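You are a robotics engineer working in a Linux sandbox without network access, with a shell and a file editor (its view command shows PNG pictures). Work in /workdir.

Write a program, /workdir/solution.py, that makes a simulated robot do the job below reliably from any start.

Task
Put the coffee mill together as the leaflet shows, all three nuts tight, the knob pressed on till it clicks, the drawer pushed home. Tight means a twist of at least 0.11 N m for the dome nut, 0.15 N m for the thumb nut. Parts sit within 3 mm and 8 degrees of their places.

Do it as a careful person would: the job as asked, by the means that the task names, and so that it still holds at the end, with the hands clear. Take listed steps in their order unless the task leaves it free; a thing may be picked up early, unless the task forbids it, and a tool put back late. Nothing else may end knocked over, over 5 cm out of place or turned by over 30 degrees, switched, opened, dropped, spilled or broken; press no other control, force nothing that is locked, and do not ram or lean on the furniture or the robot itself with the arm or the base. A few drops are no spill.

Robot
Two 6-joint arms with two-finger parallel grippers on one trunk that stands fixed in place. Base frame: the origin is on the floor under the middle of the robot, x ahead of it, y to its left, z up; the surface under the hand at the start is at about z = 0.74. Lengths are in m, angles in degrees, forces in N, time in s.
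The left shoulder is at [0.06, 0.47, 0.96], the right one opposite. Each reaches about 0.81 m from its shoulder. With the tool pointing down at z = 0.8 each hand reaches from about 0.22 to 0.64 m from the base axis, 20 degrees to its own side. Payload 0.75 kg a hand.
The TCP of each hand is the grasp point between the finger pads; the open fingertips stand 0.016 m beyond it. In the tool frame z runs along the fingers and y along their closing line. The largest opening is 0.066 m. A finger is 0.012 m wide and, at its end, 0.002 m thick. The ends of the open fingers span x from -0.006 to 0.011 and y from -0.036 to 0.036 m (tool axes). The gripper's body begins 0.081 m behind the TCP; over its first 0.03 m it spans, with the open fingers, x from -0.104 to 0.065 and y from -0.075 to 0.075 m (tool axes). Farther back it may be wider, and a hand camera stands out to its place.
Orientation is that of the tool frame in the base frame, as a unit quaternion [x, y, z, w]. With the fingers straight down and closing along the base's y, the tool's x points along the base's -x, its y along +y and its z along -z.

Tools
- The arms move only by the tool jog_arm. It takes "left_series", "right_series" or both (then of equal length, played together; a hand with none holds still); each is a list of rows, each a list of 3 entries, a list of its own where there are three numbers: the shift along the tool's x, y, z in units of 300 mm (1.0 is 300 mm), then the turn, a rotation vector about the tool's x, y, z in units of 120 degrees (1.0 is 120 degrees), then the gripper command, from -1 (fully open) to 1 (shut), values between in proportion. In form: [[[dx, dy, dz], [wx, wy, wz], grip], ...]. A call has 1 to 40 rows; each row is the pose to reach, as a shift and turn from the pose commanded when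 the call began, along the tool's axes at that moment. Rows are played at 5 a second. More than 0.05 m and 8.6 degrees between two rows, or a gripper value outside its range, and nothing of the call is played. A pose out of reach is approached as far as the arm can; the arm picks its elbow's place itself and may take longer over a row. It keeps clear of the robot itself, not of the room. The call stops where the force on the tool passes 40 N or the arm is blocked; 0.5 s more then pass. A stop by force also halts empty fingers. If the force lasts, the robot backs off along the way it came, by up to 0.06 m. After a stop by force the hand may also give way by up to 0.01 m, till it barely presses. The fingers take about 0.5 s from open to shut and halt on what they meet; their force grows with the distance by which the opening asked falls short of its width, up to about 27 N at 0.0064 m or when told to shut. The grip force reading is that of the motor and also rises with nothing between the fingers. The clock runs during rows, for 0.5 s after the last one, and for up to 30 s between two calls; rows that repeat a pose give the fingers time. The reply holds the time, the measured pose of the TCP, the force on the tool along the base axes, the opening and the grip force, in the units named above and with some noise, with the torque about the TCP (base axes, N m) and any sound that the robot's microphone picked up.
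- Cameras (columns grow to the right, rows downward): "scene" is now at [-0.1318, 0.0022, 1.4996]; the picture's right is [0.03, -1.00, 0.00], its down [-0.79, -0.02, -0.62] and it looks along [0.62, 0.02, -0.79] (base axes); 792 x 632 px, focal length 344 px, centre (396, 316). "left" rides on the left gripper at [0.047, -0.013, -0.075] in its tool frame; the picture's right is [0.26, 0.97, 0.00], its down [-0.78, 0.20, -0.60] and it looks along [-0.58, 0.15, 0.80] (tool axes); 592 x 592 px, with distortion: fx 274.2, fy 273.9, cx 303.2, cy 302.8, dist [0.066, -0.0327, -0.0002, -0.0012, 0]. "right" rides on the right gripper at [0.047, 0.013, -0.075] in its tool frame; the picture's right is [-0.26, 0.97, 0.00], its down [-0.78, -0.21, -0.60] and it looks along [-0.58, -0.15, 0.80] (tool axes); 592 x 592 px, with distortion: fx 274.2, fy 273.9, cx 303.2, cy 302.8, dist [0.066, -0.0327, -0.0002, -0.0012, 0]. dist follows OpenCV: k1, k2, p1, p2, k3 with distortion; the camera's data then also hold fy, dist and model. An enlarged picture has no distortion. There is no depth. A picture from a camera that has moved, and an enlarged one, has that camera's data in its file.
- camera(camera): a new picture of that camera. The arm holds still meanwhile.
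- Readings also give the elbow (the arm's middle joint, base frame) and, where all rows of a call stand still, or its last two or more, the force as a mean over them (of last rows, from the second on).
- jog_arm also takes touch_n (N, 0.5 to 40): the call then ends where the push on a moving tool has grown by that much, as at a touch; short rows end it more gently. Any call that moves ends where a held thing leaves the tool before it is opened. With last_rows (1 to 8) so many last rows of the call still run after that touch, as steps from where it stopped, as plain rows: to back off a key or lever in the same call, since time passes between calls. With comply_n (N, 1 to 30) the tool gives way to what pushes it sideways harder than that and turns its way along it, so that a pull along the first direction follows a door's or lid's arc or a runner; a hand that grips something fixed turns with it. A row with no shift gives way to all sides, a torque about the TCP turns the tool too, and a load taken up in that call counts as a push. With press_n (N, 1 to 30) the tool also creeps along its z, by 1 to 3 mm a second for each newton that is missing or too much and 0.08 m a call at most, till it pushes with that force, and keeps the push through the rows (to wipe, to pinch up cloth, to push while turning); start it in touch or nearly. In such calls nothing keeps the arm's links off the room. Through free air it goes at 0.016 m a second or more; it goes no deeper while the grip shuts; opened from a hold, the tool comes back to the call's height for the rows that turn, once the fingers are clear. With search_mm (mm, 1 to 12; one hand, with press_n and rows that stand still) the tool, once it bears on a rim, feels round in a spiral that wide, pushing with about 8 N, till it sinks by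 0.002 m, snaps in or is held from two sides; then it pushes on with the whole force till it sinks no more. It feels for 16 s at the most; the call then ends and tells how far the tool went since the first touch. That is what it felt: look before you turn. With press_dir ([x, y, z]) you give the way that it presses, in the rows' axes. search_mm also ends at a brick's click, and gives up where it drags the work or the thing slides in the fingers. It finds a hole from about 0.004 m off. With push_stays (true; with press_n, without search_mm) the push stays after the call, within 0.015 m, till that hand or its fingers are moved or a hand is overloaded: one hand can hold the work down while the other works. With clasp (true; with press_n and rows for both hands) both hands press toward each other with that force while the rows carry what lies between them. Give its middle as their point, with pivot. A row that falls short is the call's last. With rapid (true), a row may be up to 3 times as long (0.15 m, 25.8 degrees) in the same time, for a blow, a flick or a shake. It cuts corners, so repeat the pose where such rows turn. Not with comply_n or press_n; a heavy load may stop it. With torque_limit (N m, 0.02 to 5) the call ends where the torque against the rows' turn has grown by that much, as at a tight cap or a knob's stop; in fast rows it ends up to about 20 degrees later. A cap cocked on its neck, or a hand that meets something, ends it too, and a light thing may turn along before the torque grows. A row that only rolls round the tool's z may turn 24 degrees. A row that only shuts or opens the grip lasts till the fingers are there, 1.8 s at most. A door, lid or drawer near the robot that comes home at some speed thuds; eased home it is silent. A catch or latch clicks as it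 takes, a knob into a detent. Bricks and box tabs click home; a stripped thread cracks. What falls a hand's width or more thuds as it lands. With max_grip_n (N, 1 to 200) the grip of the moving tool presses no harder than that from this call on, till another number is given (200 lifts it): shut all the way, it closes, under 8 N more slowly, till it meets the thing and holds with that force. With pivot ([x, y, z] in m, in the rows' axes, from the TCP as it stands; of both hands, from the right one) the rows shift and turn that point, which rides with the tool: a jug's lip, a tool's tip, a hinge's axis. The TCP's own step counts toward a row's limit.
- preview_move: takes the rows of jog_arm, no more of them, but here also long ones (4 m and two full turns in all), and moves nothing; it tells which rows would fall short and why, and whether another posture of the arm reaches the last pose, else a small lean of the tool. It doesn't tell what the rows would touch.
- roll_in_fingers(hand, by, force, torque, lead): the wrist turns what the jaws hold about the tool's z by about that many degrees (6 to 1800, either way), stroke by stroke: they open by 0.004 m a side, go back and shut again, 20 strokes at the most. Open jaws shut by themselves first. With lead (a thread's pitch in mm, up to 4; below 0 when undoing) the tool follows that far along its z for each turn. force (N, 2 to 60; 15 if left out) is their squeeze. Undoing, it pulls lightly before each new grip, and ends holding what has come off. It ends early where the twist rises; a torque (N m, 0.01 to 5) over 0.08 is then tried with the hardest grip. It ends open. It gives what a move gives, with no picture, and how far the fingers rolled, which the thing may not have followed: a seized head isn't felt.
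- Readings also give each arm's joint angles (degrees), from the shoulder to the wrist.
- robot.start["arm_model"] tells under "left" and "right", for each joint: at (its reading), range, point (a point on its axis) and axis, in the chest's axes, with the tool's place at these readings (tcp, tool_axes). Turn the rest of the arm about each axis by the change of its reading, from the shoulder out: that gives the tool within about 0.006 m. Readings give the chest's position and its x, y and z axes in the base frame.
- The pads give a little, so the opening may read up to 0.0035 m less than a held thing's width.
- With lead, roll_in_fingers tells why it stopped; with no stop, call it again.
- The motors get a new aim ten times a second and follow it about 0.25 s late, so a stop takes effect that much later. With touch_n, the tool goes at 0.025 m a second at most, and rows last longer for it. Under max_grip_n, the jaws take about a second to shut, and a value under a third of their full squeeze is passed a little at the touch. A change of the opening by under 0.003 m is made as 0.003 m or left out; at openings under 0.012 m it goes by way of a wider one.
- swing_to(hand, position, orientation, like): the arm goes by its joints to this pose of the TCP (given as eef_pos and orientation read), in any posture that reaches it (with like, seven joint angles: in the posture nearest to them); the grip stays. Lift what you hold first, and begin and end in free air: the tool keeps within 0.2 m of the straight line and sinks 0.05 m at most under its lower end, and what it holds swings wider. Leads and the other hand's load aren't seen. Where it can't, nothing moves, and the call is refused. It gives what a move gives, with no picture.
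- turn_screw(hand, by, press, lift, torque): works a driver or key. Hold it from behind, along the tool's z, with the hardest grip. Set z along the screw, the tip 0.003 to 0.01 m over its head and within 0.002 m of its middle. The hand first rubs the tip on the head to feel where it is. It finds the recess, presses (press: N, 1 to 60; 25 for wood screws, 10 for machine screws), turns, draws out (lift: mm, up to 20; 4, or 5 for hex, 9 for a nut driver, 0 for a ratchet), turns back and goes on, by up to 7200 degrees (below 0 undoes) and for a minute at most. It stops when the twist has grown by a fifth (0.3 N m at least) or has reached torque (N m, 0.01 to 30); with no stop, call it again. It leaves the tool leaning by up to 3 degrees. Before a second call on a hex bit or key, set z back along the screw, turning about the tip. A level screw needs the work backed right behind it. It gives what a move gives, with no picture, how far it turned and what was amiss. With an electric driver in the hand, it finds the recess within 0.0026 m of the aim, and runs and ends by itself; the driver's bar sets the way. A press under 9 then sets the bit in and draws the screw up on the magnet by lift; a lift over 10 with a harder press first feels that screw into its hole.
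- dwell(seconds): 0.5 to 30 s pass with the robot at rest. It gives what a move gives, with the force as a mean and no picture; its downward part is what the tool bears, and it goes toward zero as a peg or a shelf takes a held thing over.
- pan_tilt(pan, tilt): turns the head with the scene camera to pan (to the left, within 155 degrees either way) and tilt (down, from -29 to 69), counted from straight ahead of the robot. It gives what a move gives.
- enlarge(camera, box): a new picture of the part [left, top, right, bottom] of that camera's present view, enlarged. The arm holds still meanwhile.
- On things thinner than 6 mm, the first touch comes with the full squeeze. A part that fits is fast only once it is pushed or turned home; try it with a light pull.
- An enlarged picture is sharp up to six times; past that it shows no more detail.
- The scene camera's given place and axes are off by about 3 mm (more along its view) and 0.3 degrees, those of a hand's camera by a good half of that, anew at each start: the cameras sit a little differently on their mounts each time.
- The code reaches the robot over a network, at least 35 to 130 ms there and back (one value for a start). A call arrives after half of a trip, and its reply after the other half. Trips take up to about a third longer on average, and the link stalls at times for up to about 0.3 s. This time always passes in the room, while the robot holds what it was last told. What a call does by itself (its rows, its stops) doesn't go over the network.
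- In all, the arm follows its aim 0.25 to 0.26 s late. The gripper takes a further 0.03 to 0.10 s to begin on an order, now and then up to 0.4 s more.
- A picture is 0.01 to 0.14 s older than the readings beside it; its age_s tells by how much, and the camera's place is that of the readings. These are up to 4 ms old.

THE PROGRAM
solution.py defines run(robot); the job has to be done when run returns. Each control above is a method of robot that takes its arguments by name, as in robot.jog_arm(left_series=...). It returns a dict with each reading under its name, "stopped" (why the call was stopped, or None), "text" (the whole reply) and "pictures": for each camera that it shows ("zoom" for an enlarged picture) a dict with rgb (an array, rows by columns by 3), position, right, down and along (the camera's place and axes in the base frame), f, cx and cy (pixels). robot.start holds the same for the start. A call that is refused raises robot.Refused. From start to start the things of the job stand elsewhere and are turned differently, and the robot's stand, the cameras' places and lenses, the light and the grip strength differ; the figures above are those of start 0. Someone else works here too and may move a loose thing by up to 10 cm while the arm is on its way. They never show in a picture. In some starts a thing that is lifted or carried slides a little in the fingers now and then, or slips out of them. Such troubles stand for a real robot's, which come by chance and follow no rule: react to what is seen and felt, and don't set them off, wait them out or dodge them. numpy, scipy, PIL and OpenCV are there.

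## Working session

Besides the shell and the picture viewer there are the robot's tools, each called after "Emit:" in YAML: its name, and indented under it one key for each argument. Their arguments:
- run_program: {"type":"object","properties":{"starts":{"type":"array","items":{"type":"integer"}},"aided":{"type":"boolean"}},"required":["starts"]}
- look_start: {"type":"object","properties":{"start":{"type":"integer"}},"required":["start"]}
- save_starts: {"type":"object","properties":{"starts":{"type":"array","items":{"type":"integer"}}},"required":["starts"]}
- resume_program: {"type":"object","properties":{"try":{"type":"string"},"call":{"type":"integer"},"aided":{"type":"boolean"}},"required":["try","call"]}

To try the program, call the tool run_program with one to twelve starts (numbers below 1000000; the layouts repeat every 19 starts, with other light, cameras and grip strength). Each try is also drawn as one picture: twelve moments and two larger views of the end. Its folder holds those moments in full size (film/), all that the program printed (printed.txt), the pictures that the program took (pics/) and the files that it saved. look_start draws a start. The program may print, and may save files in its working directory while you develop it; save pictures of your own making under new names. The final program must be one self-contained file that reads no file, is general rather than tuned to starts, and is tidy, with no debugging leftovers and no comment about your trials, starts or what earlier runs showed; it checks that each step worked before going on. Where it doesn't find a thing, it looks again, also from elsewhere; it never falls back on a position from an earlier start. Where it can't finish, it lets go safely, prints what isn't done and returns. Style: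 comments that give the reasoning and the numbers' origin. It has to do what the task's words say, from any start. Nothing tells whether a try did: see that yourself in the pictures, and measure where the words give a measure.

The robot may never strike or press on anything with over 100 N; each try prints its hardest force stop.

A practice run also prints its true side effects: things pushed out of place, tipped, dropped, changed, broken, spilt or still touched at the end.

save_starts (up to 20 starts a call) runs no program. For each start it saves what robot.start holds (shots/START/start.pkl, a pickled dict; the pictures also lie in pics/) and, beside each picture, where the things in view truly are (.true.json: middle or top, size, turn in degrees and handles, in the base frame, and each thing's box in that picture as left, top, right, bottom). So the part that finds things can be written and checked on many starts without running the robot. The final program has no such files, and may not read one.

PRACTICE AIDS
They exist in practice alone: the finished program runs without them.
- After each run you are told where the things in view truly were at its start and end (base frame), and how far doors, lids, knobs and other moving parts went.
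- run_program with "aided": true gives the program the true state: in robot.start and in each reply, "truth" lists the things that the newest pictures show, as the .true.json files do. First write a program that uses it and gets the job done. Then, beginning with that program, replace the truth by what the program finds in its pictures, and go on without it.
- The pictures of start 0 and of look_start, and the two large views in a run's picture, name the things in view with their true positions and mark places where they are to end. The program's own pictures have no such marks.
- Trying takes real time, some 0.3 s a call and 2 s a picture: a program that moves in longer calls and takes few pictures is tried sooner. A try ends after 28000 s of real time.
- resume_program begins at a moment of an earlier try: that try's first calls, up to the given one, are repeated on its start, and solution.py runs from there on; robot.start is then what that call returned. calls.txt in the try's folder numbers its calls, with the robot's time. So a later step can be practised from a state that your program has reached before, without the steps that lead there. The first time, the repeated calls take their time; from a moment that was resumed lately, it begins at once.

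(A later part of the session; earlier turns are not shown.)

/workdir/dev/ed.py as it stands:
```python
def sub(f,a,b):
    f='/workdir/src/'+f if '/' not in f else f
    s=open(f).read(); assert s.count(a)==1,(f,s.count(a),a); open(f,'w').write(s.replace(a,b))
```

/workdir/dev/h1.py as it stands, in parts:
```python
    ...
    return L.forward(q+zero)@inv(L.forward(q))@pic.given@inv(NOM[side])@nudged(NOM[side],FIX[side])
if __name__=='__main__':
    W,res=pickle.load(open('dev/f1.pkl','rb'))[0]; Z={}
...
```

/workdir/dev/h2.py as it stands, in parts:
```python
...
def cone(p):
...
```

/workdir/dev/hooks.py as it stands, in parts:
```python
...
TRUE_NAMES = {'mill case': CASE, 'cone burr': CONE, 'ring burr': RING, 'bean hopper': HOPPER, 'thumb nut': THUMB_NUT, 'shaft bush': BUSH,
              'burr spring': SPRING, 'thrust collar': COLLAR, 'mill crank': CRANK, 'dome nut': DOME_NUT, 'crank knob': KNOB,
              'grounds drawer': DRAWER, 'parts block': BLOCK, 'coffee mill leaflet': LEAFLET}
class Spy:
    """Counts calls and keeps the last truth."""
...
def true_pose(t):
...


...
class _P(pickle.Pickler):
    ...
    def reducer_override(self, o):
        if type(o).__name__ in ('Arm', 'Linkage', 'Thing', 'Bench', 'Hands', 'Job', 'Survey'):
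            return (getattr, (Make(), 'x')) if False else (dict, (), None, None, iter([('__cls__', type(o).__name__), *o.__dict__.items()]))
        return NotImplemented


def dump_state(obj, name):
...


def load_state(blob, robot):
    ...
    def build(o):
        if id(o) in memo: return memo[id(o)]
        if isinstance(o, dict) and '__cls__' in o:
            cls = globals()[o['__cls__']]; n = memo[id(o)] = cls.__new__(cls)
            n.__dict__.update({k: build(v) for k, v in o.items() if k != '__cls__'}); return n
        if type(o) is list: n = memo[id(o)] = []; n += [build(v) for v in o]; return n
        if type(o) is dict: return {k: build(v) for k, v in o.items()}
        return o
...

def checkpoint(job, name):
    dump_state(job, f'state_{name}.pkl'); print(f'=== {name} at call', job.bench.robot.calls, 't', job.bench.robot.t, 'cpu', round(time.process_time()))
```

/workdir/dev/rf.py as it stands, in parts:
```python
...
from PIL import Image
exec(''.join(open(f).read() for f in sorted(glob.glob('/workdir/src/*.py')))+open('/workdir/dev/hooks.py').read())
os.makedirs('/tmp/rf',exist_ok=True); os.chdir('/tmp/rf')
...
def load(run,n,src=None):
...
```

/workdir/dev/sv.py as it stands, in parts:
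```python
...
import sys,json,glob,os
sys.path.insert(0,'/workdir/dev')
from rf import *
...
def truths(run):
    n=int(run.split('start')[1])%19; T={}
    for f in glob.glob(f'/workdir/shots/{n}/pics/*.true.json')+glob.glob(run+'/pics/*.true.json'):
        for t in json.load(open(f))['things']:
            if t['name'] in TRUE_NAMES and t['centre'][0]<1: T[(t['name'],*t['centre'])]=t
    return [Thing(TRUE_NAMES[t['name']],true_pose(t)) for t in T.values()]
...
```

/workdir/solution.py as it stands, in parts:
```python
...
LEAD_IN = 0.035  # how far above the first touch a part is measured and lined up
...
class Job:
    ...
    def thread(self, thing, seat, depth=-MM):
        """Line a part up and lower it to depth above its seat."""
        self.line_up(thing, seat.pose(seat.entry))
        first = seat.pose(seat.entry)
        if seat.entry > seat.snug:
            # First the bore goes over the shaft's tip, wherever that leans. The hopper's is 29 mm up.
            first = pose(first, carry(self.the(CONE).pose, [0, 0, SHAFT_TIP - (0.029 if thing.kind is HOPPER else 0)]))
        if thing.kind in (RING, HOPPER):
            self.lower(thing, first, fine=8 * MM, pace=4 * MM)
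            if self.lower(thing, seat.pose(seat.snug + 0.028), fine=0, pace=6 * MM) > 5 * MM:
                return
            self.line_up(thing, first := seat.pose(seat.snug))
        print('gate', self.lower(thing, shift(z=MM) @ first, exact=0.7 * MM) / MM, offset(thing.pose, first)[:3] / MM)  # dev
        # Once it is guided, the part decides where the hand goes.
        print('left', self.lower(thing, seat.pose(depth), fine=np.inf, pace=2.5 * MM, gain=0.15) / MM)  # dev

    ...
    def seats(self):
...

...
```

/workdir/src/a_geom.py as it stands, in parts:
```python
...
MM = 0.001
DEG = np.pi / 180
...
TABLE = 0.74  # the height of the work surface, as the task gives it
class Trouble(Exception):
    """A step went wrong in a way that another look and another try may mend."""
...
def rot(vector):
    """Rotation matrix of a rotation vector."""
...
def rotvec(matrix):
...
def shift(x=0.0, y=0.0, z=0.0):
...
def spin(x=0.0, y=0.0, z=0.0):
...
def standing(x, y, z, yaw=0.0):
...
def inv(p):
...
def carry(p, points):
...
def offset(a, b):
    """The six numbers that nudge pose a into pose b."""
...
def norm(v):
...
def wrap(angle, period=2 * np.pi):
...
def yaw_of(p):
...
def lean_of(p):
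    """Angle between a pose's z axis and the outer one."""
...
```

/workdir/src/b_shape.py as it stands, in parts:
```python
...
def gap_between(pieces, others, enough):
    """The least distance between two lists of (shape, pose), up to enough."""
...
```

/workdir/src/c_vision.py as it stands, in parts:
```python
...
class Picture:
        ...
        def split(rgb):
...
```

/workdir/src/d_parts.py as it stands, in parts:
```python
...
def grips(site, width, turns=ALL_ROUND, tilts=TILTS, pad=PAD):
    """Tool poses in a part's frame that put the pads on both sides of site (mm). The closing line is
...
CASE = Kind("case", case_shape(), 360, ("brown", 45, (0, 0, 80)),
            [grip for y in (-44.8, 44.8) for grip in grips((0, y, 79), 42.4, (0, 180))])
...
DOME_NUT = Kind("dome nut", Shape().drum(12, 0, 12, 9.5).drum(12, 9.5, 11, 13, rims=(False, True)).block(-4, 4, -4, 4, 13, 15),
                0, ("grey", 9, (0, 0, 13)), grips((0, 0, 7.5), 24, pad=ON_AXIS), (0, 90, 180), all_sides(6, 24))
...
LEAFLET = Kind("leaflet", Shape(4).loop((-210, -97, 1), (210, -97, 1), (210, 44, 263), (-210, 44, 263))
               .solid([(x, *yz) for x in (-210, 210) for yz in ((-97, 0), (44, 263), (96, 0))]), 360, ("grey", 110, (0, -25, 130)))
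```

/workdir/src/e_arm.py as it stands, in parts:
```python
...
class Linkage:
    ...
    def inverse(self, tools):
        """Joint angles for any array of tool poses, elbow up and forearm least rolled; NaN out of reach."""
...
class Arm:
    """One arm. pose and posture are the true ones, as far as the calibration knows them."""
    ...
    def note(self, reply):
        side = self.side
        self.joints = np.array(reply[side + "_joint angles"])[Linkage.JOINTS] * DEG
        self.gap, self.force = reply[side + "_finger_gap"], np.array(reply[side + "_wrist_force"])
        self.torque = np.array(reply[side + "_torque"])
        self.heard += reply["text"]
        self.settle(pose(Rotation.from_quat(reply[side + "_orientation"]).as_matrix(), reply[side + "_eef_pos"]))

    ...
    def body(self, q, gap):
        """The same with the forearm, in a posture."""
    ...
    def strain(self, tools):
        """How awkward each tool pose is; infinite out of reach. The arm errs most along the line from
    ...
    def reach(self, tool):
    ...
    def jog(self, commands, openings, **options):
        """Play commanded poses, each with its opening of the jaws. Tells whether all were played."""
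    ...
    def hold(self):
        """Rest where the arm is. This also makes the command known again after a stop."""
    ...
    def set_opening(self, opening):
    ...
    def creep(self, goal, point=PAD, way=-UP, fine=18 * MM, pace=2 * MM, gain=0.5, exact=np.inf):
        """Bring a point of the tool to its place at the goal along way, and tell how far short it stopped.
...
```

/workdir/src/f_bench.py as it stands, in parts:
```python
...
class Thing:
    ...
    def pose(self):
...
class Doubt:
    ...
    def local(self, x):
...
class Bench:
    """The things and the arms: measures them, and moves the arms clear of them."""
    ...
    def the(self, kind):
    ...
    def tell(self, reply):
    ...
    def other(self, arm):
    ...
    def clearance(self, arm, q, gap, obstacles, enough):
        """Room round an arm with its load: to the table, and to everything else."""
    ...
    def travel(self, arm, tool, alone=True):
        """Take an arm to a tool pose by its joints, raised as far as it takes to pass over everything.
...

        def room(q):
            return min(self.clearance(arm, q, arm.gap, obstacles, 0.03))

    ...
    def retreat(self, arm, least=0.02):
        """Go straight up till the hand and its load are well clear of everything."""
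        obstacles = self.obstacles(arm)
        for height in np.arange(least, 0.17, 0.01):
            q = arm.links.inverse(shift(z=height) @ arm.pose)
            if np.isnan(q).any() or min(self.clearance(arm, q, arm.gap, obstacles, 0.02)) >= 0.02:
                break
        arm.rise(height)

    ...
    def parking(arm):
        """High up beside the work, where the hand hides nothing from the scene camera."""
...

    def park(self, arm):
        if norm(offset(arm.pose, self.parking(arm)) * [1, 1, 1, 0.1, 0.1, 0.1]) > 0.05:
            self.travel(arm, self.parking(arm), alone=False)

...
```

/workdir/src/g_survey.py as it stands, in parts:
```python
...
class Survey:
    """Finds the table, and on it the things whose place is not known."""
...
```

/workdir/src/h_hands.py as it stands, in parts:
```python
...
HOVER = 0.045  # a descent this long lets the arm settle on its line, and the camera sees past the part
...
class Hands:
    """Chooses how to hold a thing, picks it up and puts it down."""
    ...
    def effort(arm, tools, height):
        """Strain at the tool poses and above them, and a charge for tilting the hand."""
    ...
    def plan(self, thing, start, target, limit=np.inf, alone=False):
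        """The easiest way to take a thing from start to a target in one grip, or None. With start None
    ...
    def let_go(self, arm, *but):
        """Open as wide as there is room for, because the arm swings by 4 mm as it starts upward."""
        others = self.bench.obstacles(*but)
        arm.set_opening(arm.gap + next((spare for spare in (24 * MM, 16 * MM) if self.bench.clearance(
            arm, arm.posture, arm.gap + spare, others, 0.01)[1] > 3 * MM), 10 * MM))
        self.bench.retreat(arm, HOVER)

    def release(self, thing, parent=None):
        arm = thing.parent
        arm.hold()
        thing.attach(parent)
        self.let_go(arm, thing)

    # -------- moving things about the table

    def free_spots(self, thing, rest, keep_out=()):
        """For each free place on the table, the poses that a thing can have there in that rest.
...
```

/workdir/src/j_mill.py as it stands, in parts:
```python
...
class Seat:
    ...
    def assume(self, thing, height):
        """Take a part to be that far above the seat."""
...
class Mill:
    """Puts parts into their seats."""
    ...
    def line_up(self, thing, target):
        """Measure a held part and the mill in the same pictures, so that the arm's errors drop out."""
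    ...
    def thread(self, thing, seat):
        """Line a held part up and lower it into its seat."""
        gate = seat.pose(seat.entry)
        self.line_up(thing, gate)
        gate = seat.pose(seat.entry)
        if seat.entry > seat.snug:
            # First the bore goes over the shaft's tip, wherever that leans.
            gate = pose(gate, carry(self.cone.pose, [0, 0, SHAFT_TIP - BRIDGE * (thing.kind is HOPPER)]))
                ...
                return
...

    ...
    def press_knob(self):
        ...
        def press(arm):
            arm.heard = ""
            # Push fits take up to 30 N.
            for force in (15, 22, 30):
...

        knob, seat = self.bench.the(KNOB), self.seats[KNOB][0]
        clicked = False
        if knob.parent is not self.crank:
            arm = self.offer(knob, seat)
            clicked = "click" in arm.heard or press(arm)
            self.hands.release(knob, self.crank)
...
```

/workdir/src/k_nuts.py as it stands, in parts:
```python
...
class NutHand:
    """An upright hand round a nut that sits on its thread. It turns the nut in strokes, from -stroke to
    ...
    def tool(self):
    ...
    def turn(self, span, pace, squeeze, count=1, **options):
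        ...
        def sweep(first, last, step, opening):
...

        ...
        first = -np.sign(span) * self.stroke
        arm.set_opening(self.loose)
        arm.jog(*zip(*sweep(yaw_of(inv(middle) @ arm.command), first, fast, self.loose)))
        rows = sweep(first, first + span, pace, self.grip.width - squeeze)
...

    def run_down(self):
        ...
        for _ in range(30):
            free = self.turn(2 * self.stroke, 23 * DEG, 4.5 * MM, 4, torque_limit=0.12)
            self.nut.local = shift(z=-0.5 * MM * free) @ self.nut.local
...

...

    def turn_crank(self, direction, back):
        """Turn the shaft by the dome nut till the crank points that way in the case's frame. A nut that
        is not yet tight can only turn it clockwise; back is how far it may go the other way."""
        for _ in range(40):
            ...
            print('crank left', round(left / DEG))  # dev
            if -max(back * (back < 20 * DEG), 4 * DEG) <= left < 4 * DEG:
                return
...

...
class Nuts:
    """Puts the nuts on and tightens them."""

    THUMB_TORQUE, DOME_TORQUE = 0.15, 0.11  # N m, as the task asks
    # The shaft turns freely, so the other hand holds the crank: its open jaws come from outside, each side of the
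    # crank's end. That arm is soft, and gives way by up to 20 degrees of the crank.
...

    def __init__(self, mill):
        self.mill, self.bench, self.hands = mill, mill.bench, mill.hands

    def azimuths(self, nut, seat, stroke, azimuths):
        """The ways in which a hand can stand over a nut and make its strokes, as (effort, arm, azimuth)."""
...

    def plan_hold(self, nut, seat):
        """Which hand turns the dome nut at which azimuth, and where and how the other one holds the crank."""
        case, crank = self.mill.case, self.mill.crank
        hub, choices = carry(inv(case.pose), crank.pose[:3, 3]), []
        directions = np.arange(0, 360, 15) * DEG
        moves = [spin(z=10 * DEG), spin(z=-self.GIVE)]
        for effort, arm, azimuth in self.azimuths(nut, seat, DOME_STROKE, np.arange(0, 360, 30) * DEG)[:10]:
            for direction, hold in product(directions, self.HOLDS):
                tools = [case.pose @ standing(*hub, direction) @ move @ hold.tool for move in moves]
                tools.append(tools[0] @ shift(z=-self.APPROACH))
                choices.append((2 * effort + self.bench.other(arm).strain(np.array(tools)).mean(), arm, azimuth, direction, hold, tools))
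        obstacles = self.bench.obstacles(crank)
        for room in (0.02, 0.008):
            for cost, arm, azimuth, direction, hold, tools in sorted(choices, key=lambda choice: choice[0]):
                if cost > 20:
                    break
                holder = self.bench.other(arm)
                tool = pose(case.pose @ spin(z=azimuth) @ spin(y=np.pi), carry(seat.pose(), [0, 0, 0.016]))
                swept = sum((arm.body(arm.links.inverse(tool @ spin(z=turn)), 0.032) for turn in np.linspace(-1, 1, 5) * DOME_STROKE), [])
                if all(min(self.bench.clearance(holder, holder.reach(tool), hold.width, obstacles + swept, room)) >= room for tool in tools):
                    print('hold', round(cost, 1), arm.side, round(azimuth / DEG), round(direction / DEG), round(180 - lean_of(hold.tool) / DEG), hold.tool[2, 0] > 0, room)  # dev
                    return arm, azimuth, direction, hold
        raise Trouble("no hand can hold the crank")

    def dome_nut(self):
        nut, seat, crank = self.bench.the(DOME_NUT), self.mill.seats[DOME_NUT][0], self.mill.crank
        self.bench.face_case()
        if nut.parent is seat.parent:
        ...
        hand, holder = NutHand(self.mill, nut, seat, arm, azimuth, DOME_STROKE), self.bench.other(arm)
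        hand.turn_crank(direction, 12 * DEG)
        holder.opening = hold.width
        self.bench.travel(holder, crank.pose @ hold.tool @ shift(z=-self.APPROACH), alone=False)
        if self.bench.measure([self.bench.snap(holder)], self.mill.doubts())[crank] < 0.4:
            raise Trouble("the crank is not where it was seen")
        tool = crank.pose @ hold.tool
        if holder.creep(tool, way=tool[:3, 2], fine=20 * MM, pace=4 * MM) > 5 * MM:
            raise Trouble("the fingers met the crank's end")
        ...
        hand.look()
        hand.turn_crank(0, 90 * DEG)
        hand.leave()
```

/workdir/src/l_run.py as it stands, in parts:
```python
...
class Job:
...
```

```bash
cd /workdir; python - <<'EOF'
import sys; sys.path.insert(0,'/workdir/dev')
from ed import sub
sub('k_nuts.py','''        arm.set_opening(self.loose)
        arm.jog(*zip(*sweep(yaw_of''','''        arm.jog(*zip(*sweep(yaw_of''')
sub('k_nuts.py','4.5 * MM, 4, torque_limit=0.12)','4.5 * MM, 5, torque_limit=0.12)')
sub('k_nuts.py','''    def turn_crank(self, direction, back):
        """Turn the shaft by the dome nut till the crank points that way in the case's frame. A nut that
        is not yet tight can only turn it clockwise; back is how far it may go the other way."""''','''    def turn_crank(self, direction, within, back):
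        """Turn the shaft by the dome nut till the crank points that way in the case's frame. It goes
        clockwise, which cannot undo the nut, unless the other way is shorter than back."""''')
sub('k_nuts.py','if -max(back * (back < 20 * DEG), 4 * DEG) <= left < 4 * DEG:','if abs(left) <= within:')
sub('k_nuts.py','hand.turn_crank(direction, 12 * DEG)','hand.turn_crank(direction, 10 * DEG, 10 * DEG)')
sub('k_nuts.py','hand.turn_crank(0, 90 * DEG)','hand.turn_crank(0, 4 * DEG, 90 * DEG)')
sub('j_mill.py','''            arm.heard = ""
            # Push fits''','''            # Push fits''')
sub('j_mill.py','''        clicked = False
        if knob''','''        clicked = False
        for arm in self.bench.arms:
            arm.heard = ""
        if knob''')
sub('j_mill.py','''        gate = seat.pose(seat.entry)
        self.line_up(thing, gate)
''','''        self.line_up(thing, seat.pose(seat.entry))
''')
sub('f_bench.py','if np.isnan(q).any() or min(self.clearance(arm, q, arm.gap, obstacles, 0.02)) >= 0.02:','if np.isnan(q).any() or min(self.clearance(arm, q, arm.OPEN, obstacles, 0.02)) >= 0.02:')
sub('f_bench.py','''        def room(q):
            return min(self.clearance(arm, q, arm.gap, obstacles, 0.03))''','''        def room(q):
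            return min(self.clearance(arm, q, max(arm.gap, arm.opening), obstacles, 0.03))''')
sub('f_bench.py','''    def park(self, arm):
        if norm(offset(arm.pose, self.parking(arm)) * [1, 1, 1, 0.1, 0.1, 0.1]) > 0.05:
''','''    def parked(self, arm):
        return norm(offset(arm.pose, self.parking(arm)) * [1, 1, 1, 0.1, 0.1, 0.1]) < 0.05

    def park(self, arm):
        if not self.parked(arm):
''')
sub('h_hands.py','''        self.bench.retreat(arm, HOVER)

    def release''','''        self.bench.retreat(arm, HOVER)
        arm.opening = arm.OPEN

    def release''')
sub('l_run.py','''            arm.hold()
            thing = next((thing for thing in self.bench.things if thing.parent is arm), None)
            if thing is None:
                self.hands.let_go(arm)
''','''            arm.hold()
            thing = next((thing for thing in self.bench.things if thing.parent is arm), None)
            if thing is None:
                if not self.bench.parked(arm):
                    self.hands.let_go(arm)
''')
s=open('dev/hooks.py').read()
s=s.replace("('Arm', 'Linkage', 'Thing', 'Bench', 'Hands', 'Job', 'Survey')","('Arm', 'Linkage', 'Thing', 'Bench', 'Hands', 'Job', 'Survey', 'WorkSpot', 'Mill', 'Nuts', 'Seat')")
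s=s.replace("if type(o) is dict: return {k: build(v) for k, v in o.items()}","if type(o) is dict: return {k: build(v) for k, v in o.items()}")
s=s[:s.index('def checkpoint(job, name):')]
s+='''JOB = []
def checkpoint(self, name):
    job = JOB[0]
    for a in job.bench.arms: a.heard = ''
    dump_state(job, f'state_{name}.pkl'); print(f'=== {name} at call', job.bench.robot.calls, 't', job.bench.robot.t, 'cpu', round(time.process_time()))
Mill.checkpoint = checkpoint


def rated(self, score, kind, place, thing):
    if thing and score > .25: print('  rated', kind.name, round(score, 2), place[:2, 3] / MM, round(lean_of(place) / DEG), round(yaw_of(place) / DEG))
Survey.rated = rated


def compare(self, thing):
    T = [t for t in self.bench.robot.truth if t['centre'][0] < 1]
    cases = [t for t in T if TRUE_NAMES.get(t['name']) is CASE]
    own = [t for t in T if TRUE_NAMES.get(t['name']) is thing.kind]
    if cases and own:
        C = true_pose(cases[0]); mine = inv(self.case.pose) @ thing.pose
        if abs(wrap(yaw_of(C) - yaw_of(self.case.pose))) > 1.5: C = C @ spin(z=np.pi)
        t = min(own, key=lambda t: norm(offset(inv(C) @ true_pose(t), mine)[:3])); L = inv(C) @ true_pose(t)
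        print('  TRUE', thing.kind.name, L[:3, 3] / MM, 'yaw', round(yaw_of(L) / DEG), 'tilt', t['tilt'], '| mine', mine[:3, 3] / MM, round(yaw_of(mine) / DEG), '| case', C[:2, 3] / MM, round(yaw_of(C) / DEG, 1))
Mill.compare = compare

import builtins
LOG = []
def print(*a, **k):
    if not LOG: LOG.append(open('log.txt', 'w') if not globals().get('OFFLINE') else OFFLINE)
    builtins.print(*a, **k, file=LOG[0], flush=True)
    if a and isinstance(a[0], str) and a[0].startswith(('Trouble', 'Not done', 'The mill')): builtins.print(*a, **k)


def run(robot):
    spy = Spy(robot)
    try:
        if 'BLOB' in globals():
            JOB.append(load_state(BLOB, spy)); JOB[0].bench.tell(robot.start) if 'left_eef_pos' in robot.start else None
        else:
            JOB.append(Job(spy))
        if 'LAST' in globals():
            steps = JOB[0].steps()[:LAST]; JOB[0].steps = lambda: steps
        JOB[0].run(globals().get('FIRST', 0))
    except Exception:
        print(traceback.format_exc()); builtins.print(traceback.format_exc()[-900:])
    builtins.print('calls', spy.calls, 't', spy.t, 'pics', spy.pics, 'cpu', round(time.process_time()))
'''
open('dev/hooks.py','w').write(s)
EOF
cat > dev/p1.py <<'EOF'
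# kinematic dry run of the whole job on the saved layouts
import sys,json,glob,io as _io
OFFLINE=sys.stdout if '-v' in sys.argv else _io.StringIO()
exec(''.join(open(f).read() for f in sorted(glob.glob('/workdir/src/*.py')))+open('/workdir/dev/hooks.py').read())
say=builtins.print
class Fake:
    class Refused(Exception): pass
    def __init__(s,n): s.start=pickle.load(open(f'/workdir/shots/{n}/start.pkl','rb')); s.calls=0; s.t=0; s.truth=[]; s.width={'left':0,'right':0}; s.cmd={}; s.open={'left':.066,'right':.066}; s.worst=(1,'')
    def reply(s):
        r={'text':' click' ,'stopped':None}
        for a in s.bench.arms:
            c=s.cmd.setdefault(a.side,a.read); q=a.links.inverse(c)
            assert np.isfinite(q).all()
            r.update({a.side+'_joint angles':np.insert(q/DEG,2,0),a.side+'_finger_gap':max(s.open[a.side],s.width[a.side]),a.side+'_wrist_force':[0,0,0],a.side+'_torque':[0,0,0.3],a.side+'_orientation':Rotation.from_matrix(c[:3,:3]).as_quat(),a.side+'_eef_pos':c[:3,3]})
        s.calls+=1; return r
    def jog_arm(s,left_series=None,right_series=None,**o):
        side='left' if left_series else 'right'; rows=left_series or right_series; assert 0<len(rows)<=40
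        s.reply(); c0=last=s.cmd[side]
        for d,w,g in rows:
            c=c0@pose(rot(np.array(w)*120*DEG),np.array(d)*.3); st=inv(last)@c; rv=rotvec(st)
            assert norm(st[:3,3])<=.05 and (norm(rv)<8.6*DEG or norm(rv)<24*DEG and norm(rv[:2])<1e-4 and norm(st[:3,3])<1e-4),(st,rv/DEG)
            last=c
        s.cmd[side]=last; s.open[side]=(1-g)*.033; s.t+=len(rows)*.2+.6
        if s.open[side]>s.width[side]: s.width[side]=0
        return s.reply()
    def swing_to(s,hand,position,orientation,like): s.cmd[hand]=pose(Rotation.from_quat(orientation).as_matrix(),position); s.t+=.9; return s.reply()
Arm.STICKING=Arm.STICKING*0; Arm.fit_mount=lambda s,p:s.given_mount
Bench.snap=lambda s,arm,points=None:None
Bench.measure=lambda s,p,d:{t:1. for t in s.things}
Bench.best_turn=lambda s,*a:0.
Mill.checkpoint=lambda s,n:None
Job.look_round=lambda s:None
def _rec(s): raise SystemError
Job.recover=_rec
_pick=Hands.pick
def pick(s,thing,plan):
    s.bench.robot.width[plan.arm.side]=0; so=plan.arm.set_opening
    def f(o): s.bench.robot.width[plan.arm.side]=plan.grip.width; so(o)
    plan.arm.set_opening=f; _pick(s,thing,plan); del plan.arm.set_opening
    OUT.append(f'{thing.kind.name.split()[0]}:{plan.arm.side[0]}{plan.cost:.1f}/{180-lean_of(plan.goal@plan.grip.tool)/DEG:.0f}')
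Hands.pick=pick
_turn=NutHand.turn
def turn(s,span,pace,squeeze,count=1,**o):
    _turn(s,span,pace,squeeze,count,**o)
    if o: s.seat.assume(s.nut,0); return False
    s.mill.cone.local=s.mill.cone.local@spin(z=-span); return True
NutHand.turn=turn
_ph=Nuts.plan_hold
def ph(s,*a):
    r=_ph(s,*a); OUT.append(f'[{r[0].side[0]} az{r[1]/DEG:.0f} dir{(r[2]+yaw_of(s.mill.case.pose))/DEG%360:.0f} tilt{180-lean_of(r[3].tool)/DEG:.0f} up{int(r[3].tool[2,0]>0)}]'); return r
Nuts.plan_hold=ph
def layout(n):
    r=Fake(n); job=Job(r); r.bench=job.bench; T={}
    for f in glob.glob(f'/workdir/shots/{n}/pics/*.true.json'):
        for t in json.load(open(f))['things']:
            if t['name'] in TRUE_NAMES and t['centre'][0]<1: T[(t['name'],*t['centre'])]=t
    for t in T.values():
        th=next((th for th in job.bench.things if th.kind is TRUE_NAMES[t['name']] and th.local is None),None)
        if th and th.kind is not LEAFLET: th.local=true_pose(t)
    edge=.295 if n in (6,11) else .15 if n in (4,5,7) else .245
    job.survey.edges=np.array([[-1,0,edge],[1,0,-.9],[0,1,-.7],[0,-1,-.6]])
    for th in job.survey.missing:
        if th.kind.grips:
            th.local=standing(.45,.3,TABLE); th.local=next(job.hands.free_spots(th,th.kind.rests[0]))[0]; OUT.append('+'+th.kind.name)
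    return job
if __name__=='__main__':
  for n in [int(a) for a in sys.argv[1:] if a!='-v'] or range(19):
    OUT=[]; job=layout(n); t0=time.time()
    try: job.run()
    except SystemError: pass
    c=job.mill.case.pose
    say(n,c[:2,3]/MM,round(yaw_of(c)/DEG),' '.join(OUT),'t',round(job.bench.robot.t),'calls',job.bench.robot.calls,'cpu',round(time.time()-t0),flush=True)
EOF
timeout 550 python dev/p1.py 0 2>&1 | tail -20
```

```text
Trouble: no hand can hold the crank.
0 [360.  30.] 30 +thumb nut thumb:l0.1/10 case:l1.6/0 cone:l0.0/0 ring:l0.4/0 hopper:r0.8/20 thumb:l0.0/0 thumb:l0.0/0 bush:l0.1/10 spring:l0.2/0 collar:r1.2/10 crank:r2.6/20 dome:r0.7/10 t 556 calls 578 cpu 4
```

```bash
cd /workdir; cat > /tmp/h.py <<'EOF'
import sys; sys.argv=['x']
src=open('/workdir/dev/p1.py').read().split("if __name__")[0]; exec(src)
OUT=[]; job=layout(0)
for cx,cy in ((.33,0),(.36,.03)):
  for holder in job.bench.arms[:1]:
    say(cx,cy,holder.side,' dirs',np.arange(-180,180,15))
    for turn,tilts in ((180,range(20,91,10)),(0,range(-90,-19,10))):
      for tilt in tilts:
        hold=grips((72,0,5),28,(turn,),(tilt,))[0]
        say(turn,tilt,' '.join(f'{holder.strain(standing(cx,cy,TABLE+.152,d*DEG)@hold.tool):4.1f}' for d in range(-180,180,15)))
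EOF
python /tmp/h.py
```

```text
0.33 0 left  dirs [-180 -165 -150 -135 -120 -105  -90  -75  -60  -45  -30  -15    0   15   30   45   60   75   90  105  120  135  150  165]
180 20  0.7  0.9  1.4  inf  inf  inf  inf  inf  inf  inf  inf  inf  inf  inf  1.4  0.9  0.7  0.5  0.3  0.1  0.0  0.1  0.3  0.5
180 30  1.1  1.2  1.8  inf  inf  inf  inf  inf  inf  inf  inf  inf  inf  inf  1.8  1.2  1.1  1.0  0.7  0.3  0.2  0.3  0.7  1.0
180 40  1.6  1.6  2.4  inf  inf  inf  inf  inf  inf  inf  inf  inf  inf  inf  2.3  1.6  1.6  1.7  1.7  1.7  inf  1.7  1.7  1.7
180 50  2.2  2.0  inf  inf  inf  inf  inf  inf  inf  inf  inf  inf  inf  inf  inf  2.0  2.2  2.6  3.3  inf  inf  inf  3.3  2.6
180 60  2.9  2.4  inf  inf  inf  inf  inf  inf  inf  inf  inf  inf  inf  inf  inf  2.5  2.9  inf  inf  inf  inf  inf  inf  inf
180 70  3.5  2.9  inf  inf  inf  inf  inf  inf  inf  inf  inf  inf  inf  inf  inf  2.9  3.5  inf  inf  inf  inf  inf  inf  inf
180 80  inf  3.4  inf  inf  inf  inf  inf  inf  inf  inf  inf  inf  inf  inf  inf  3.4  inf  inf  inf  inf  inf  inf  inf  inf
180 90  inf  inf  inf  inf  inf  inf  inf  inf  inf  inf  inf  inf  inf  inf  inf  inf  inf  inf  inf  inf  inf  inf  inf  inf
0 -90  inf  inf  inf  inf  inf  inf  inf  inf  inf  inf  inf  inf  inf  inf  inf  inf  inf  inf  inf  inf  inf  inf  inf  inf
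0 -80  inf  2.5  inf  inf  inf  inf  inf  inf  inf  inf  inf  inf  inf  inf  inf  2.5  inf  inf  inf  inf  inf  inf  inf  inf
0 -70  2.4  2.0  inf  inf  inf  inf  inf  inf  inf  inf  inf  inf  inf  inf  inf  2.0  2.4  inf  inf  inf  inf  inf  inf  inf
0 -60  2.0  1.7  inf  inf  inf  inf  inf  inf  inf  inf  inf  inf  inf  inf  inf  1.7  2.0  inf  inf  inf  inf  inf  inf  inf
0 -50  1.6  1.4  inf  inf  inf  inf  inf  inf  inf  inf  inf  inf  inf  inf  inf  1.4  1.6  2.1  2.8  inf  inf  inf  2.8  2.0
0 -40  1.3  1.1  1.8  inf  inf  inf  inf  inf  inf  inf  inf  inf  inf  inf  1.8  1.1  1.3  1.6  1.9  2.6  inf  2.6  1.8  1.6
0 -30  1.1  0.9  1.3  inf  inf  inf  inf  inf  inf  inf  inf  inf  inf  inf  1.3  0.9  1.1  1.3  1.5  1.9  inf  1.9  1.5  1.3
0 -20  1.0  0.8  1.0  inf  inf  inf  inf  inf  inf  inf  inf  inf  inf  inf  0.9  0.8  1.0  1.2  1.5  2.0  inf  2.0  1.5  1.2
0.36 0.03 left  dirs [-180 -165 -150 -135 -120 -105  -90  -75  -60  -45  -30  -15    0   15   30   45   60   75   90  105  120  135  150  165]
180 20  0.7  0.9  1.1  2.2  inf  inf  inf  inf  inf  inf  inf  inf  inf  inf  1.5  1.0  0.8  0.6  0.4  0.2  0.0  0.1  0.2  0.5
180 30  1.1  1.2  1.3  inf  inf  inf  inf  inf  inf  inf  inf  inf  inf  inf  2.0  1.3  1.2  1.0  0.8  0.5  0.2  0.3  0.6  0.9
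180 40  1.7  1.6  1.7  inf  inf  inf  inf  inf  inf  inf  inf  inf  inf  inf  2.7  1.6  1.6  1.7  1.7  1.8  inf  inf  1.7  1.7
180 50  2.4  2.1  2.1  inf  inf  inf  inf  inf  inf  inf  inf  inf  inf  inf  inf  2.0  2.2  2.5  3.1  inf  inf  inf  inf  2.8
180 60  3.1  2.6  2.5  inf  inf  inf  inf  inf  inf  inf  inf  inf  inf  inf  inf  2.4  2.8  3.4  inf  inf  inf  inf  inf  inf
180 70  inf  3.1  inf  inf  inf  inf  inf  inf  inf  inf  inf  inf  inf  inf  inf  2.8  3.3  inf  inf  inf  inf  inf  inf  inf
180 80  inf  3.6  inf  inf  inf  inf  inf  inf  inf  inf  inf  inf  inf  inf  inf  3.3  inf  inf  inf  inf  inf  inf  inf  inf
180 90  inf  inf  inf  inf  inf  inf  inf  inf  inf  inf  inf  inf  inf  inf  inf  inf  inf  inf  inf  inf  inf  inf  inf  inf
0 -90  inf  inf  inf  inf  inf  inf  inf  inf  inf  inf  inf  inf  inf  inf  inf  inf  inf  inf  inf  inf  inf  inf  inf  inf
0 -80  inf  2.5  inf  inf  inf  inf  inf  inf  inf  inf  inf  inf  inf  inf  inf  2.4  inf  inf  inf  inf  inf  inf  inf  inf
0 -70  inf  2.1  inf  inf  inf  inf  inf  inf  inf  inf  inf  inf  inf  inf  inf  2.0  2.3  inf  inf  inf  inf  inf  inf  inf
0 -60  2.2  1.7  1.8  inf  inf  inf  inf  inf  inf  inf  inf  inf  inf  inf  inf  1.6  1.9  2.4  inf  inf  inf  inf  inf  inf
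0 -50  1.7  1.4  1.4  inf  inf  inf  inf  inf  inf  inf  inf  inf  inf  inf  inf  1.3  1.5  1.9  2.5  inf  inf  inf  inf  2.2
0 -40  1.4  1.1  1.1  inf  inf  inf  inf  inf  inf  inf  inf  inf  inf  inf  2.2  1.0  1.2  1.5  1.8  2.3  inf  inf  2.0  1.6
0 -30  1.1  0.9  0.8  inf  inf  inf  inf  inf  inf  inf  inf  inf  inf  inf  1.4  0.8  1.0  1.2  1.4  1.7  inf  2.1  1.6  1.3
0 -20  1.0  0.8  0.7  1.6  inf  inf  inf  inf  inf  inf  inf  inf  inf  inf  0.9  0.7  0.9  1.1  1.4  1.8  inf  2.2  1.6  1.3
```

```bash
cd /workdir; cat > /tmp/h.py <<'EOF'
import sys; sys.argv=['x']
src=open('/workdir/dev/p1.py').read().split("if __name__")[0]; exec(src)
OUT=[]; job=layout(0); b=job.bench
for cx,cy in ((.33,0),(.36,.03),(.38,-.06)):
  for holder in b.arms:
    arm=b.other(holder); res=[]
    azs=[]
    for az in range(0,360,15):
        tool=standing(cx,cy,TABLE+.178,az*DEG)@spin(y=np.pi)
        e=np.mean([job.hands.effort(arm,tool@spin(z=t),LEAD_IN) for t in (-DOME_STROKE,0,DOME_STROKE)])
        if e<5: azs.append((az,e,sum((arm.body(arm.links.inverse(tool@spin(z=t)),.032) for t in np.linspace(-1,1,5)*DOME_STROKE),[])))
    say(cx,cy,'holder',holder.side,[(a,round(e,1)) for a,e,_ in azs[::2]])
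    for turn,tilts in ((180,range(50,91,10)),(0,range(-90,-39,10))):
      for tilt in tilts:
        hold=grips((72,0,5),28,(turn,),(tilt,),np.array([2,0,4])*MM)[0]
        for d in range(0,360,10):
            t=standing(cx,cy,TABLE+.152,d*DEG)@hold.tool
            s=max(holder.strain(t),holder.strain(t@shift(z=-.04)))
            if s<5 and azs:
                q=holder.links.inverse(t); body=holder.body(q,.028)
                g,az,e=max((gap_between(body,sw,.03)-e*1e-3,az,e) for az,e,sw in azs[::2])
                if g>.004: res.append(f'd{d} t{tilt} s{s:.1f} gap{g*1e3+e:.0f} az{az} q{(q/DEG)[3:].round()}')
    say('\n'.join(res[:14]),len(res))
EOF
python /tmp/h.py
```

```text
0.33 0 holder left [(0, np.float64(0.7)), (30, np.float64(0.5)), (60, np.float64(0.4)), (90, np.float64(0.5)), (120, np.float64(0.7)), (150, np.float64(1.1)), (180, np.float64(1.6)), (330, np.float64(1.1))]
d40 t70 s2.9 gap13 az180 q[  65.   98. -117.]
d50 t70 s3.1 gap14 az180 q[  69.   87. -122.]
d60 t70 s3.6 gap14 az180 q[  75.   77. -127.]
d180 t70 s3.6 gap14 az60 q[-75.  77. 127.]
d190 t70 s3.1 gap14 az60 q[-68.  87. 122.]
d200 t70 s2.9 gap13 az0 q[-65.  98. 117.]
d50 t80 s3.6 gap28 az180 q[  76.   92. -126.]
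d190 t80 s3.6 gap28 az30 q[-76.  92. 126.]
d50 t-80 s2.6 gap26 az180 q[76. 92. 54.]
d190 t-80 s2.6 gap27 az60 q[-76.  92. -54.]
d40 t-70 s2.2 gap18 az180 q[65. 98. 63.]
d50 t-70 s2.2 gap17 az180 q[69. 87. 57.]
d60 t-70 s2.5 gap18 az180 q[75. 77. 53.]
d180 t-70 s2.5 gap18 az30 q[-75.  77. -53.] 23
0.33 0 holder right [(0, np.float64(0.7)), (30, np.float64(1.1)), (180, np.float64(1.6)), (210, np.float64(1.1)), (240, np.float64(0.7)), (270, np.float64(0.5)), (300, np.float64(0.4)), (330, np.float64(0.5))]
d160 t70 s2.9 gap13 az0 q[-65.  98. 117.]
d170 t70 s3.1 gap14 az300 q[-68.  87. 122.]
d180 t70 s3.6 gap14 az300 q[-75.  77. 127.]
d300 t70 s3.6 gap14 az180 q[  75.   77. -127.]
d310 t70 s3.1 gap14 az180 q[  69.   87. -122.]
d320 t70 s2.9 gap13 az180 q[  65.   98. -117.]
d170 t80 s3.6 gap28 az330 q[-76.  92. 126.]
d310 t80 s3.6 gap28 az180 q[  76.   92. -126.]
d170 t-80 s2.6 gap27 az330 q[-76.  92. -54.]
d310 t-80 s2.6 gap27 az180 q[76. 92. 54.]
d160 t-70 s2.2 gap18 az300 q[-65.  98. -63.]
d170 t-70 s2.1 gap18 az330 q[-68.  87. -58.]
d180 t-70 s2.5 gap18 az300 q[-75.  77. -53.]
d300 t-70 s2.5 gap18 az180 q[75. 77. 53.] 23
0.36 0.03 holder left []
 0
0.36 0.03 holder right [(0, np.float64(0.5)), (30, np.float64(0.8)), (60, np.float64(1.3)), (150, np.float64(1.8)), (210, np.float64(1.0)), (240, np.float64(0.6)), (270, np.float64(0.3)), (300, np.float64(0.2)), (330, np.float64(0.3))]
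d170 t70 s3.0 gap14 az300 q[-70.  87. 115.]
d180 t70 s3.5 gap14 az300 q[-75.  76. 121.]
d300 t70 s3.4 gap14 az60 q[  74.   78. -120.]
d310 t70 s3.0 gap13 az150 q[  69.   89. -114.]
d170 t-70 s2.3 gap18 az330 q[-69.  87. -64.]
d180 t-70 s2.6 gap18 az300 q[-75.  76. -59.]
d300 t-70 s2.5 gap18 az60 q[74. 78. 60.]
d310 t-70 s2.3 gap18 az150 q[69. 89. 66.]
d170 t-60 s1.9 gap9 az300 q[-61.  83. -69.]
d180 t-60 s2.1 gap11 az300 q[-66.  71. -66.]
d190 t-60 s2.5 gap9 az0 q[-73.  60. -63.]
d290 t-60 s2.4 gap9 az60 q[71. 62. 63.]
d300 t-60 s2.0 gap11 az60 q[64. 73. 66.]
d310 t-60 s1.9 gap9 az150 q[60. 85. 70.] 14
0.38 -0.06 holder left [(0, np.float64(0.3)), (30, np.float64(0.2)), (60, np.float64(0.1)), (90, np.float64(0.2)), (120, np.float64(0.5)), (150, np.float64(0.9)), (210, np.float64(1.7)), (300, np.float64(1.2)), (330, np.float64(0.7))]
d60 t70 s3.2 gap14 az300 q[  73.   78. -113.]
d180 t70 s3.3 gap14 az60 q[-75.  76. 115.]
d60 t-70 s2.5 gap18 az300 q[73. 78. 66.]
d180 t-70 s2.6 gap18 az30 q[-75.  76. -65.]
d60 t-60 s2.0 gap11 az300 q[63. 75. 73.]
d70 t-60 s2.3 gap9 az210 q[69. 63. 69.]
d170 t-60 s2.4 gap9 az30 q[-71.  60. -69.]
d180 t-60 s2.1 gap11 az60 q[-64.  72. -72.]
d190 t-60 s2.5 gap9 az30 q[-60.  85. -77.] 9
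0.38 -0.06 holder right []
 0
```

```bash
cd /workdir; python - <<'EOF'
s=open('src/k_nuts.py').read()
a=s.index("    # The shaft turns freely"); b=s.index("    def __init__(self, mill):\n        self.mill, self.bench, self.hands")
s=s[:a]+'''    # The shaft turns freely, so the other hand holds the crank. Its open jaws come from outside, nearly level
    # so as to pass under the first hand, and take the crank's round end 12 mm deep between them.
    HOLDS = grips((0, 0, 0), 28, (0,), (-60, -70, -80), np.array([2, 0, 4]) * MM)
    CRANK_END, APPROACH = np.array([72, 0, 5]) * MM, 0.04

'''+s[b:]
a=s.index("    def plan_hold"); b=s.index("    def dome_nut")
s=s[:a]+'''    def plan_hold(self, nut, seat):
        """Which hand turns the dome nut at which azimuth, and in which direction and how the other one holds
        the crank. It has to be on the side away from the robot's trunk."""
        case, crank, choices = self.mill.case, self.mill.crank, []
        directions = np.arange(-90, 91, 5) * DEG - yaw_of(case.pose)
        for effort, arm, azimuth in self.azimuths(nut, seat, DOME_STROKE, np.arange(0, 360, 30) * DEG):
            holder = self.bench.other(arm)
            for direction, hold in product(directions, self.HOLDS):
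                tool = pose(case.pose @ spin(z=direction), crank.pose[:3, 3]) @ shift(*self.CRANK_END) @ hold.tool
                tools = np.array([tool, tool @ shift(z=-self.APPROACH)])
                choices.append((effort + holder.strain(tools).mean(), arm, azimuth, direction, hold, tools))
        choices = sorted((choice for choice in choices if choice[0] < np.inf), key=lambda choice: choice[0])
        obstacles = self.bench.obstacles(crank)
        for room, (cost, arm, azimuth, direction, hold, tools) in product((0.015, 0.008, 0.002), choices):
            holder = self.bench.other(arm)
            over = pose(case.pose @ spin(z=azimuth) @ spin(y=np.pi), carry(seat.pose(), [0, 0, 0.018]))
            swept = sum((arm.body(arm.links.inverse(over @ spin(z=turn)), 0.032) for turn in np.linspace(-1, 1, 5) * DOME_STROKE), [])
            if all(min(self.bench.clearance(holder, holder.reach(tool), hold.width, obstacles + swept, room)) >= room for tool in tools):
                print('hold', round(cost, 1), arm.side, round(azimuth / DEG), round(direction / DEG), round(180 - lean_of(hold.tool) / DEG), room)  # dev
                return arm, azimuth, direction, hold
        raise Trouble("no hand can hold the crank")

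'''+s[b:]
s=s.replace('''        nut, seat, crank = self.bench.the(DOME_NUT), self.mill.seats[DOME_NUT][0], self.mill.crank
''','''        def holding():
            return pose(self.mill.case.pose @ spin(z=direction), carry(crank.pose, self.CRANK_END)) @ hold.tool

        nut, seat, crank = self.bench.the(DOME_NUT), self.mill.seats[DOME_NUT][0], self.mill.crank
''')
s=s.replace("self.bench.travel(holder, crank.pose @ hold.tool @ shift(z=-self.APPROACH), alone=False)","self.bench.travel(holder, holding() @ shift(z=-self.APPROACH), alone=False)")
s=s.replace('''        tool = crank.pose @ hold.tool
        if holder.creep(tool, way=tool[:3, 2],''','''        if holder.creep(holding(), way=holding()[:3, 2],''')
open('src/k_nuts.py','w').write(s)
EOF
timeout 570 python dev/p1.py 2>&1 | tail -50
```

```text
Trouble: no hand can take the drawer to its place.
0 [360.  30.] 30 +thumb nut thumb:l0.1/10 case:l1.6/0 cone:l0.0/0 ring:l0.4/0 hopper:r0.8/20 thumb:l0.0/0 thumb:l0.0/0 bush:l0.1/10 spring:l0.2/0 collar:r1.2/10 crank:r2.6/20 dome:r0.7/10 [l az30 dir310 tilt70 up1] knob:r6.0/60 drawer:l1.0/10 drawer:l0.8/10 drawer:l0.8/10 drawer:l0.8/10 t 795 calls 827 cpu 22
Trouble: no hand can take the crank to its place.
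1 [360. -30.] 150 case:l0.2/10 cone:l0.3/10 ring:l0.6/20 hopper:r0.3/0 thumb:r1.5/30 thumb:l0.0/0 bush:l1.0/10 spring:l1.3/10 collar:r0.2/10 t 425 calls 452 cpu 6
Trouble: no free way for the left arm.
2 [380.  90.] 180 thumb:l0.0/0 case:l0.3/0 cone:l0.0/0 ring:l0.0/0 hopper:r2.5/30 thumb:l0.2/0 thumb:r1.2/30 bush:l0.0/0 spring:l0.0/0 collar:l1.5/20 crank:r5.3/40 dome:r3.1/30 [l az240 dir300 tilt70 up1] knob:r2.8/40 drawer:l0.2/0 drawer:l5.8/30 t 742 calls 755 cpu 31
Trouble: no hand can take the drawer to its place.
3 [360. -30.] 45 knob:l0.1/2 case:l1.6/0 cone:l0.3/10 ring:r0.7/20 hopper:r0.5/0 thumb:r0.0/0 thumb:l0.2/10 bush:l1.0/10 spring:l0.9/10 collar:r0.5/0 crank:r0.5/0 dome:r0.2/0 [r az120 dir50 tilt70 up1] knob:l6.3/70 drawer:l0.7/0 drawer:l0.0/0 drawer:l0.0/0 drawer:l0.0/0 t 767 calls 803 cpu 23
The mill is put together.
4 [300. -30.] 135 +cone burr ring:l0.0/0 cone:r0.0/0 case:r0.6/0 cone:r0.0/0 ring:l0.3/10 hopper:r0.1/0 thumb:l3.3/15 thumb:l0.0/0 bush:l0.2/10 spring:l1.5/15 collar:r0.1/0 crank:l1.5/20 dome:r0.0/0 [r az300 dir45 tilt80 up1] knob:r2.6/40 drawer:l0.2/0 drawer:l4.9/30 t 850 calls 862 cpu 33
Trouble: no hand can take the drawer to its place.
5 [320.  30.] 45 knob:l0.2/2 ring:l0.0/0 thumb:r0.0/0 thumb:l0.0/0 case:l0.6/0 cone:l8.3/70 cone:l0.0/0 ring:l0.1/0 hopper:r1.4/10 thumb:r0.0/0 thumb:l0.0/0 bush:l0.0/0 spring:l0.4/0 collar:r0.3/10 crank:r1.1/10 dome:r1.0/10 [l az270 dir315 tilt80 up1] knob:l6.5/80 drawer:l0.1/0 drawer:l0.1/0 drawer:l0.1/0 drawer:l0.1/0 t 912 calls 949 cpu 41
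Trouble: no hand can take the thumb nut to its place.
6 [420.  60.] 15 collar:r0.0/0 case:l0.4/0 cone:l0.1/0 ring:l0.4/10 hopper:r1.7/30 thumb:l0.0/0 thumb:r0.1/10 thumb:r0.1/10 thumb:r0.1/10 thumb:r0.1/10 t 355 calls 401 cpu 49
Trouble: no hand can take the drawer to its place.
7 [300.  60.] 45 ring:l0.1/0 thumb:r0.1/10 case:l0.7/0 cone:l0.0/0 ring:l0.1/0 hopper:r1.2/20 thumb:r0.0/0 thumb:l0.0/0 bush:l0.0/0 spring:l0.0/0 collar:r0.7/10 crank:r1.3/10 dome:r0.7/10 [l az150 dir315 tilt70 up1] knob:r4.6/50 drawer:l0.0/0 drawer:l0.0/0 drawer:l0.0/0 drawer:l0.0/0 t 842 calls 883 cpu 25
Trouble: no hand can take the drawer to its place.
8 [360.  30.] 30 +spring crank:r0.1/0 case:l0.8/0 cone:l0.0/0 ring:l0.3/0 hopper:r0.9/20 thumb:r0.0/0 thumb:l0.1/0 bush:l0.1/10 spring:l0.5/10 collar:r1.7/10 crank:r2.9/10 dome:r2.1/10 [l az30 dir310 tilt70 up1] knob:r3.3/40 drawer:l0.7/0 drawer:l0.9/0 drawer:l0.9/0 drawer:l0.9/0 t 796 calls 833 cpu 21
The mill is put together.
9 [360.  30.] 135 spring:l0.0/0 case:l0.2/0 cone:l0.0/0 ring:l0.1/10 hopper:r0.6/20 thumb:l2.1/15 thumb:r1.9/20 bush:l0.1/10 spring:l0.3/0 collar:r1.0/10 crank:r1.6/10 dome:r0.7/10 [l az270 dir305 tilt70 up1] knob:r3.4/28 knob:r3.0/40 drawer:l4.7/30 t 810 calls 808 cpu 7
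The mill is put together.
10 [360. -30.] 150 case:l0.8/10 cone:l0.4/10 ring:l1.7/30 hopper:r0.8/10 thumb:r0.0/0 thumb:l0.0/0 bush:l1.5/10 spring:l1.9/10 collar:r0.5/0 crank:r0.5/0 dome:r0.2/0 [r az0 dir50 tilt70 up1] knob:r4.6/40 drawer:l3.7/30 t 713 calls 734 cpu 4
Trouble: no hand can take the drawer to its place.
11 [420.  90.] 15 dome:r0.0/0 thumb:l0.0/0 case:l1.8/10 cone:l0.0/0 ring:l0.2/0 hopper:r1.5/20 hopper:r2.8/30 thumb:l0.2/0 thumb:l0.9/20 bush:l0.1/0 spring:l0.1/0 collar:r3.8/30 crank:r0.2/10 crank:r3.5/30 dome:l0.8/20 [l az30 dir295 tilt70 up1] knob:r3.6/50 drawer:l0.1/0 drawer:l0.1/0 drawer:l0.1/0 drawer:l0.1/0 t 879 calls 925 cpu 46
The mill is put together.
12 [360. -60.] 150 knob:l1.4/2 case:l0.9/20 cone:l0.6/20 ring:l0.8/20 hopper:r0.3/10 thumb:r0.5/10 thumb:l0.1/0 bush:l1.5/20 spring:l0.8/20 collar:r0.0/0 crank:r0.1/0 dome:r0.0/0 [r az150 dir55 tilt70 up1] knob:l6.1/70 drawer:l4.3/30 t 746 calls 770 cpu 4
Trouble: no hand can take the drawer to its place.
13 [360.  30.] 30 drawer:l0.0/0 case:l1.7/10 cone:l0.0/0 ring:l0.1/10 hopper:r1.3/20 thumb:r0.0/0 thumb:l0.0/0 bush:l0.2/10 spring:l0.2/0 collar:r1.2/30 crank:r2.1/10 dome:r0.8/10 [l az30 dir310 tilt70 up1] knob:r6.3/70 drawer:l0.9/10 drawer:l0.8/10 drawer:l0.8/10 drawer:l0.8/10 t 765 calls 807 cpu 22
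Trouble: no hand can take the drawer to its place.
14 [360.  60.] 30 hopper:r0.5/0 crank:l2.9/20 case:l0.8/0 cone:l0.0/0 ring:l0.2/0 hopper:r1.5/20 thumb:r0.6/20 thumb:l0.1/0 bush:l0.3/0 spring:l0.7/10 collar:r1.0/20 crank:l0.3/0 dome:r1.6/20 [l az30 dir305 tilt70 up1] knob:r2.4/40 drawer:l0.6/0 drawer:l0.8/0 drawer:l0.8/0 drawer:l0.8/0 t 810 calls 841 cpu 22
Trouble: no hand can take the thumb nut to its place.
15 [360.  30.] 30 case:r1.0/20 cone:l0.6/20 ring:l0.2/10 hopper:r0.9/20 t 144 calls 166 cpu 6
Trouble: no hand can take the thumb nut to its place.
16 [360. -30.] 150 case:r2.0/10 cone:l0.3/10 ring:l0.8/20 hopper:r0.2/10 t 154 calls 168 cpu 6
Trouble: no hand can take the thumb nut to its place.
17 [360.  60.] 30 knob:r0.3/2 crank:l0.1/0 case:l1.0/0 cone:l0.0/0 ring:l0.2/0 hopper:r2.0/20 thumb:l0.3/0 thumb:r0.3/10 thumb:r0.1/10 thumb:r0.1/10 thumb:r0.1/10 t 387 calls 435 cpu 72
The mill is put together.
18 [360.  30.] 135 knob:r0.9/8 thumb:l0.1/0 thumb:r0.0/0 case:l0.1/10 cone:l0.0/0 ring:l0.2/10 hopper:r1.0/20 thumb:r0.2/10 thumb:l0.0/0 bush:l0.5/0 spring:l0.2/0 collar:r0.9/10 crank:l0.8/0 dome:r0.7/10 [l az270 dir305 tilt70 up1] knob:r3.9/40 drawer:l1.1/0 drawer:l4.7/30 t 853 calls 874 cpu 25
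```

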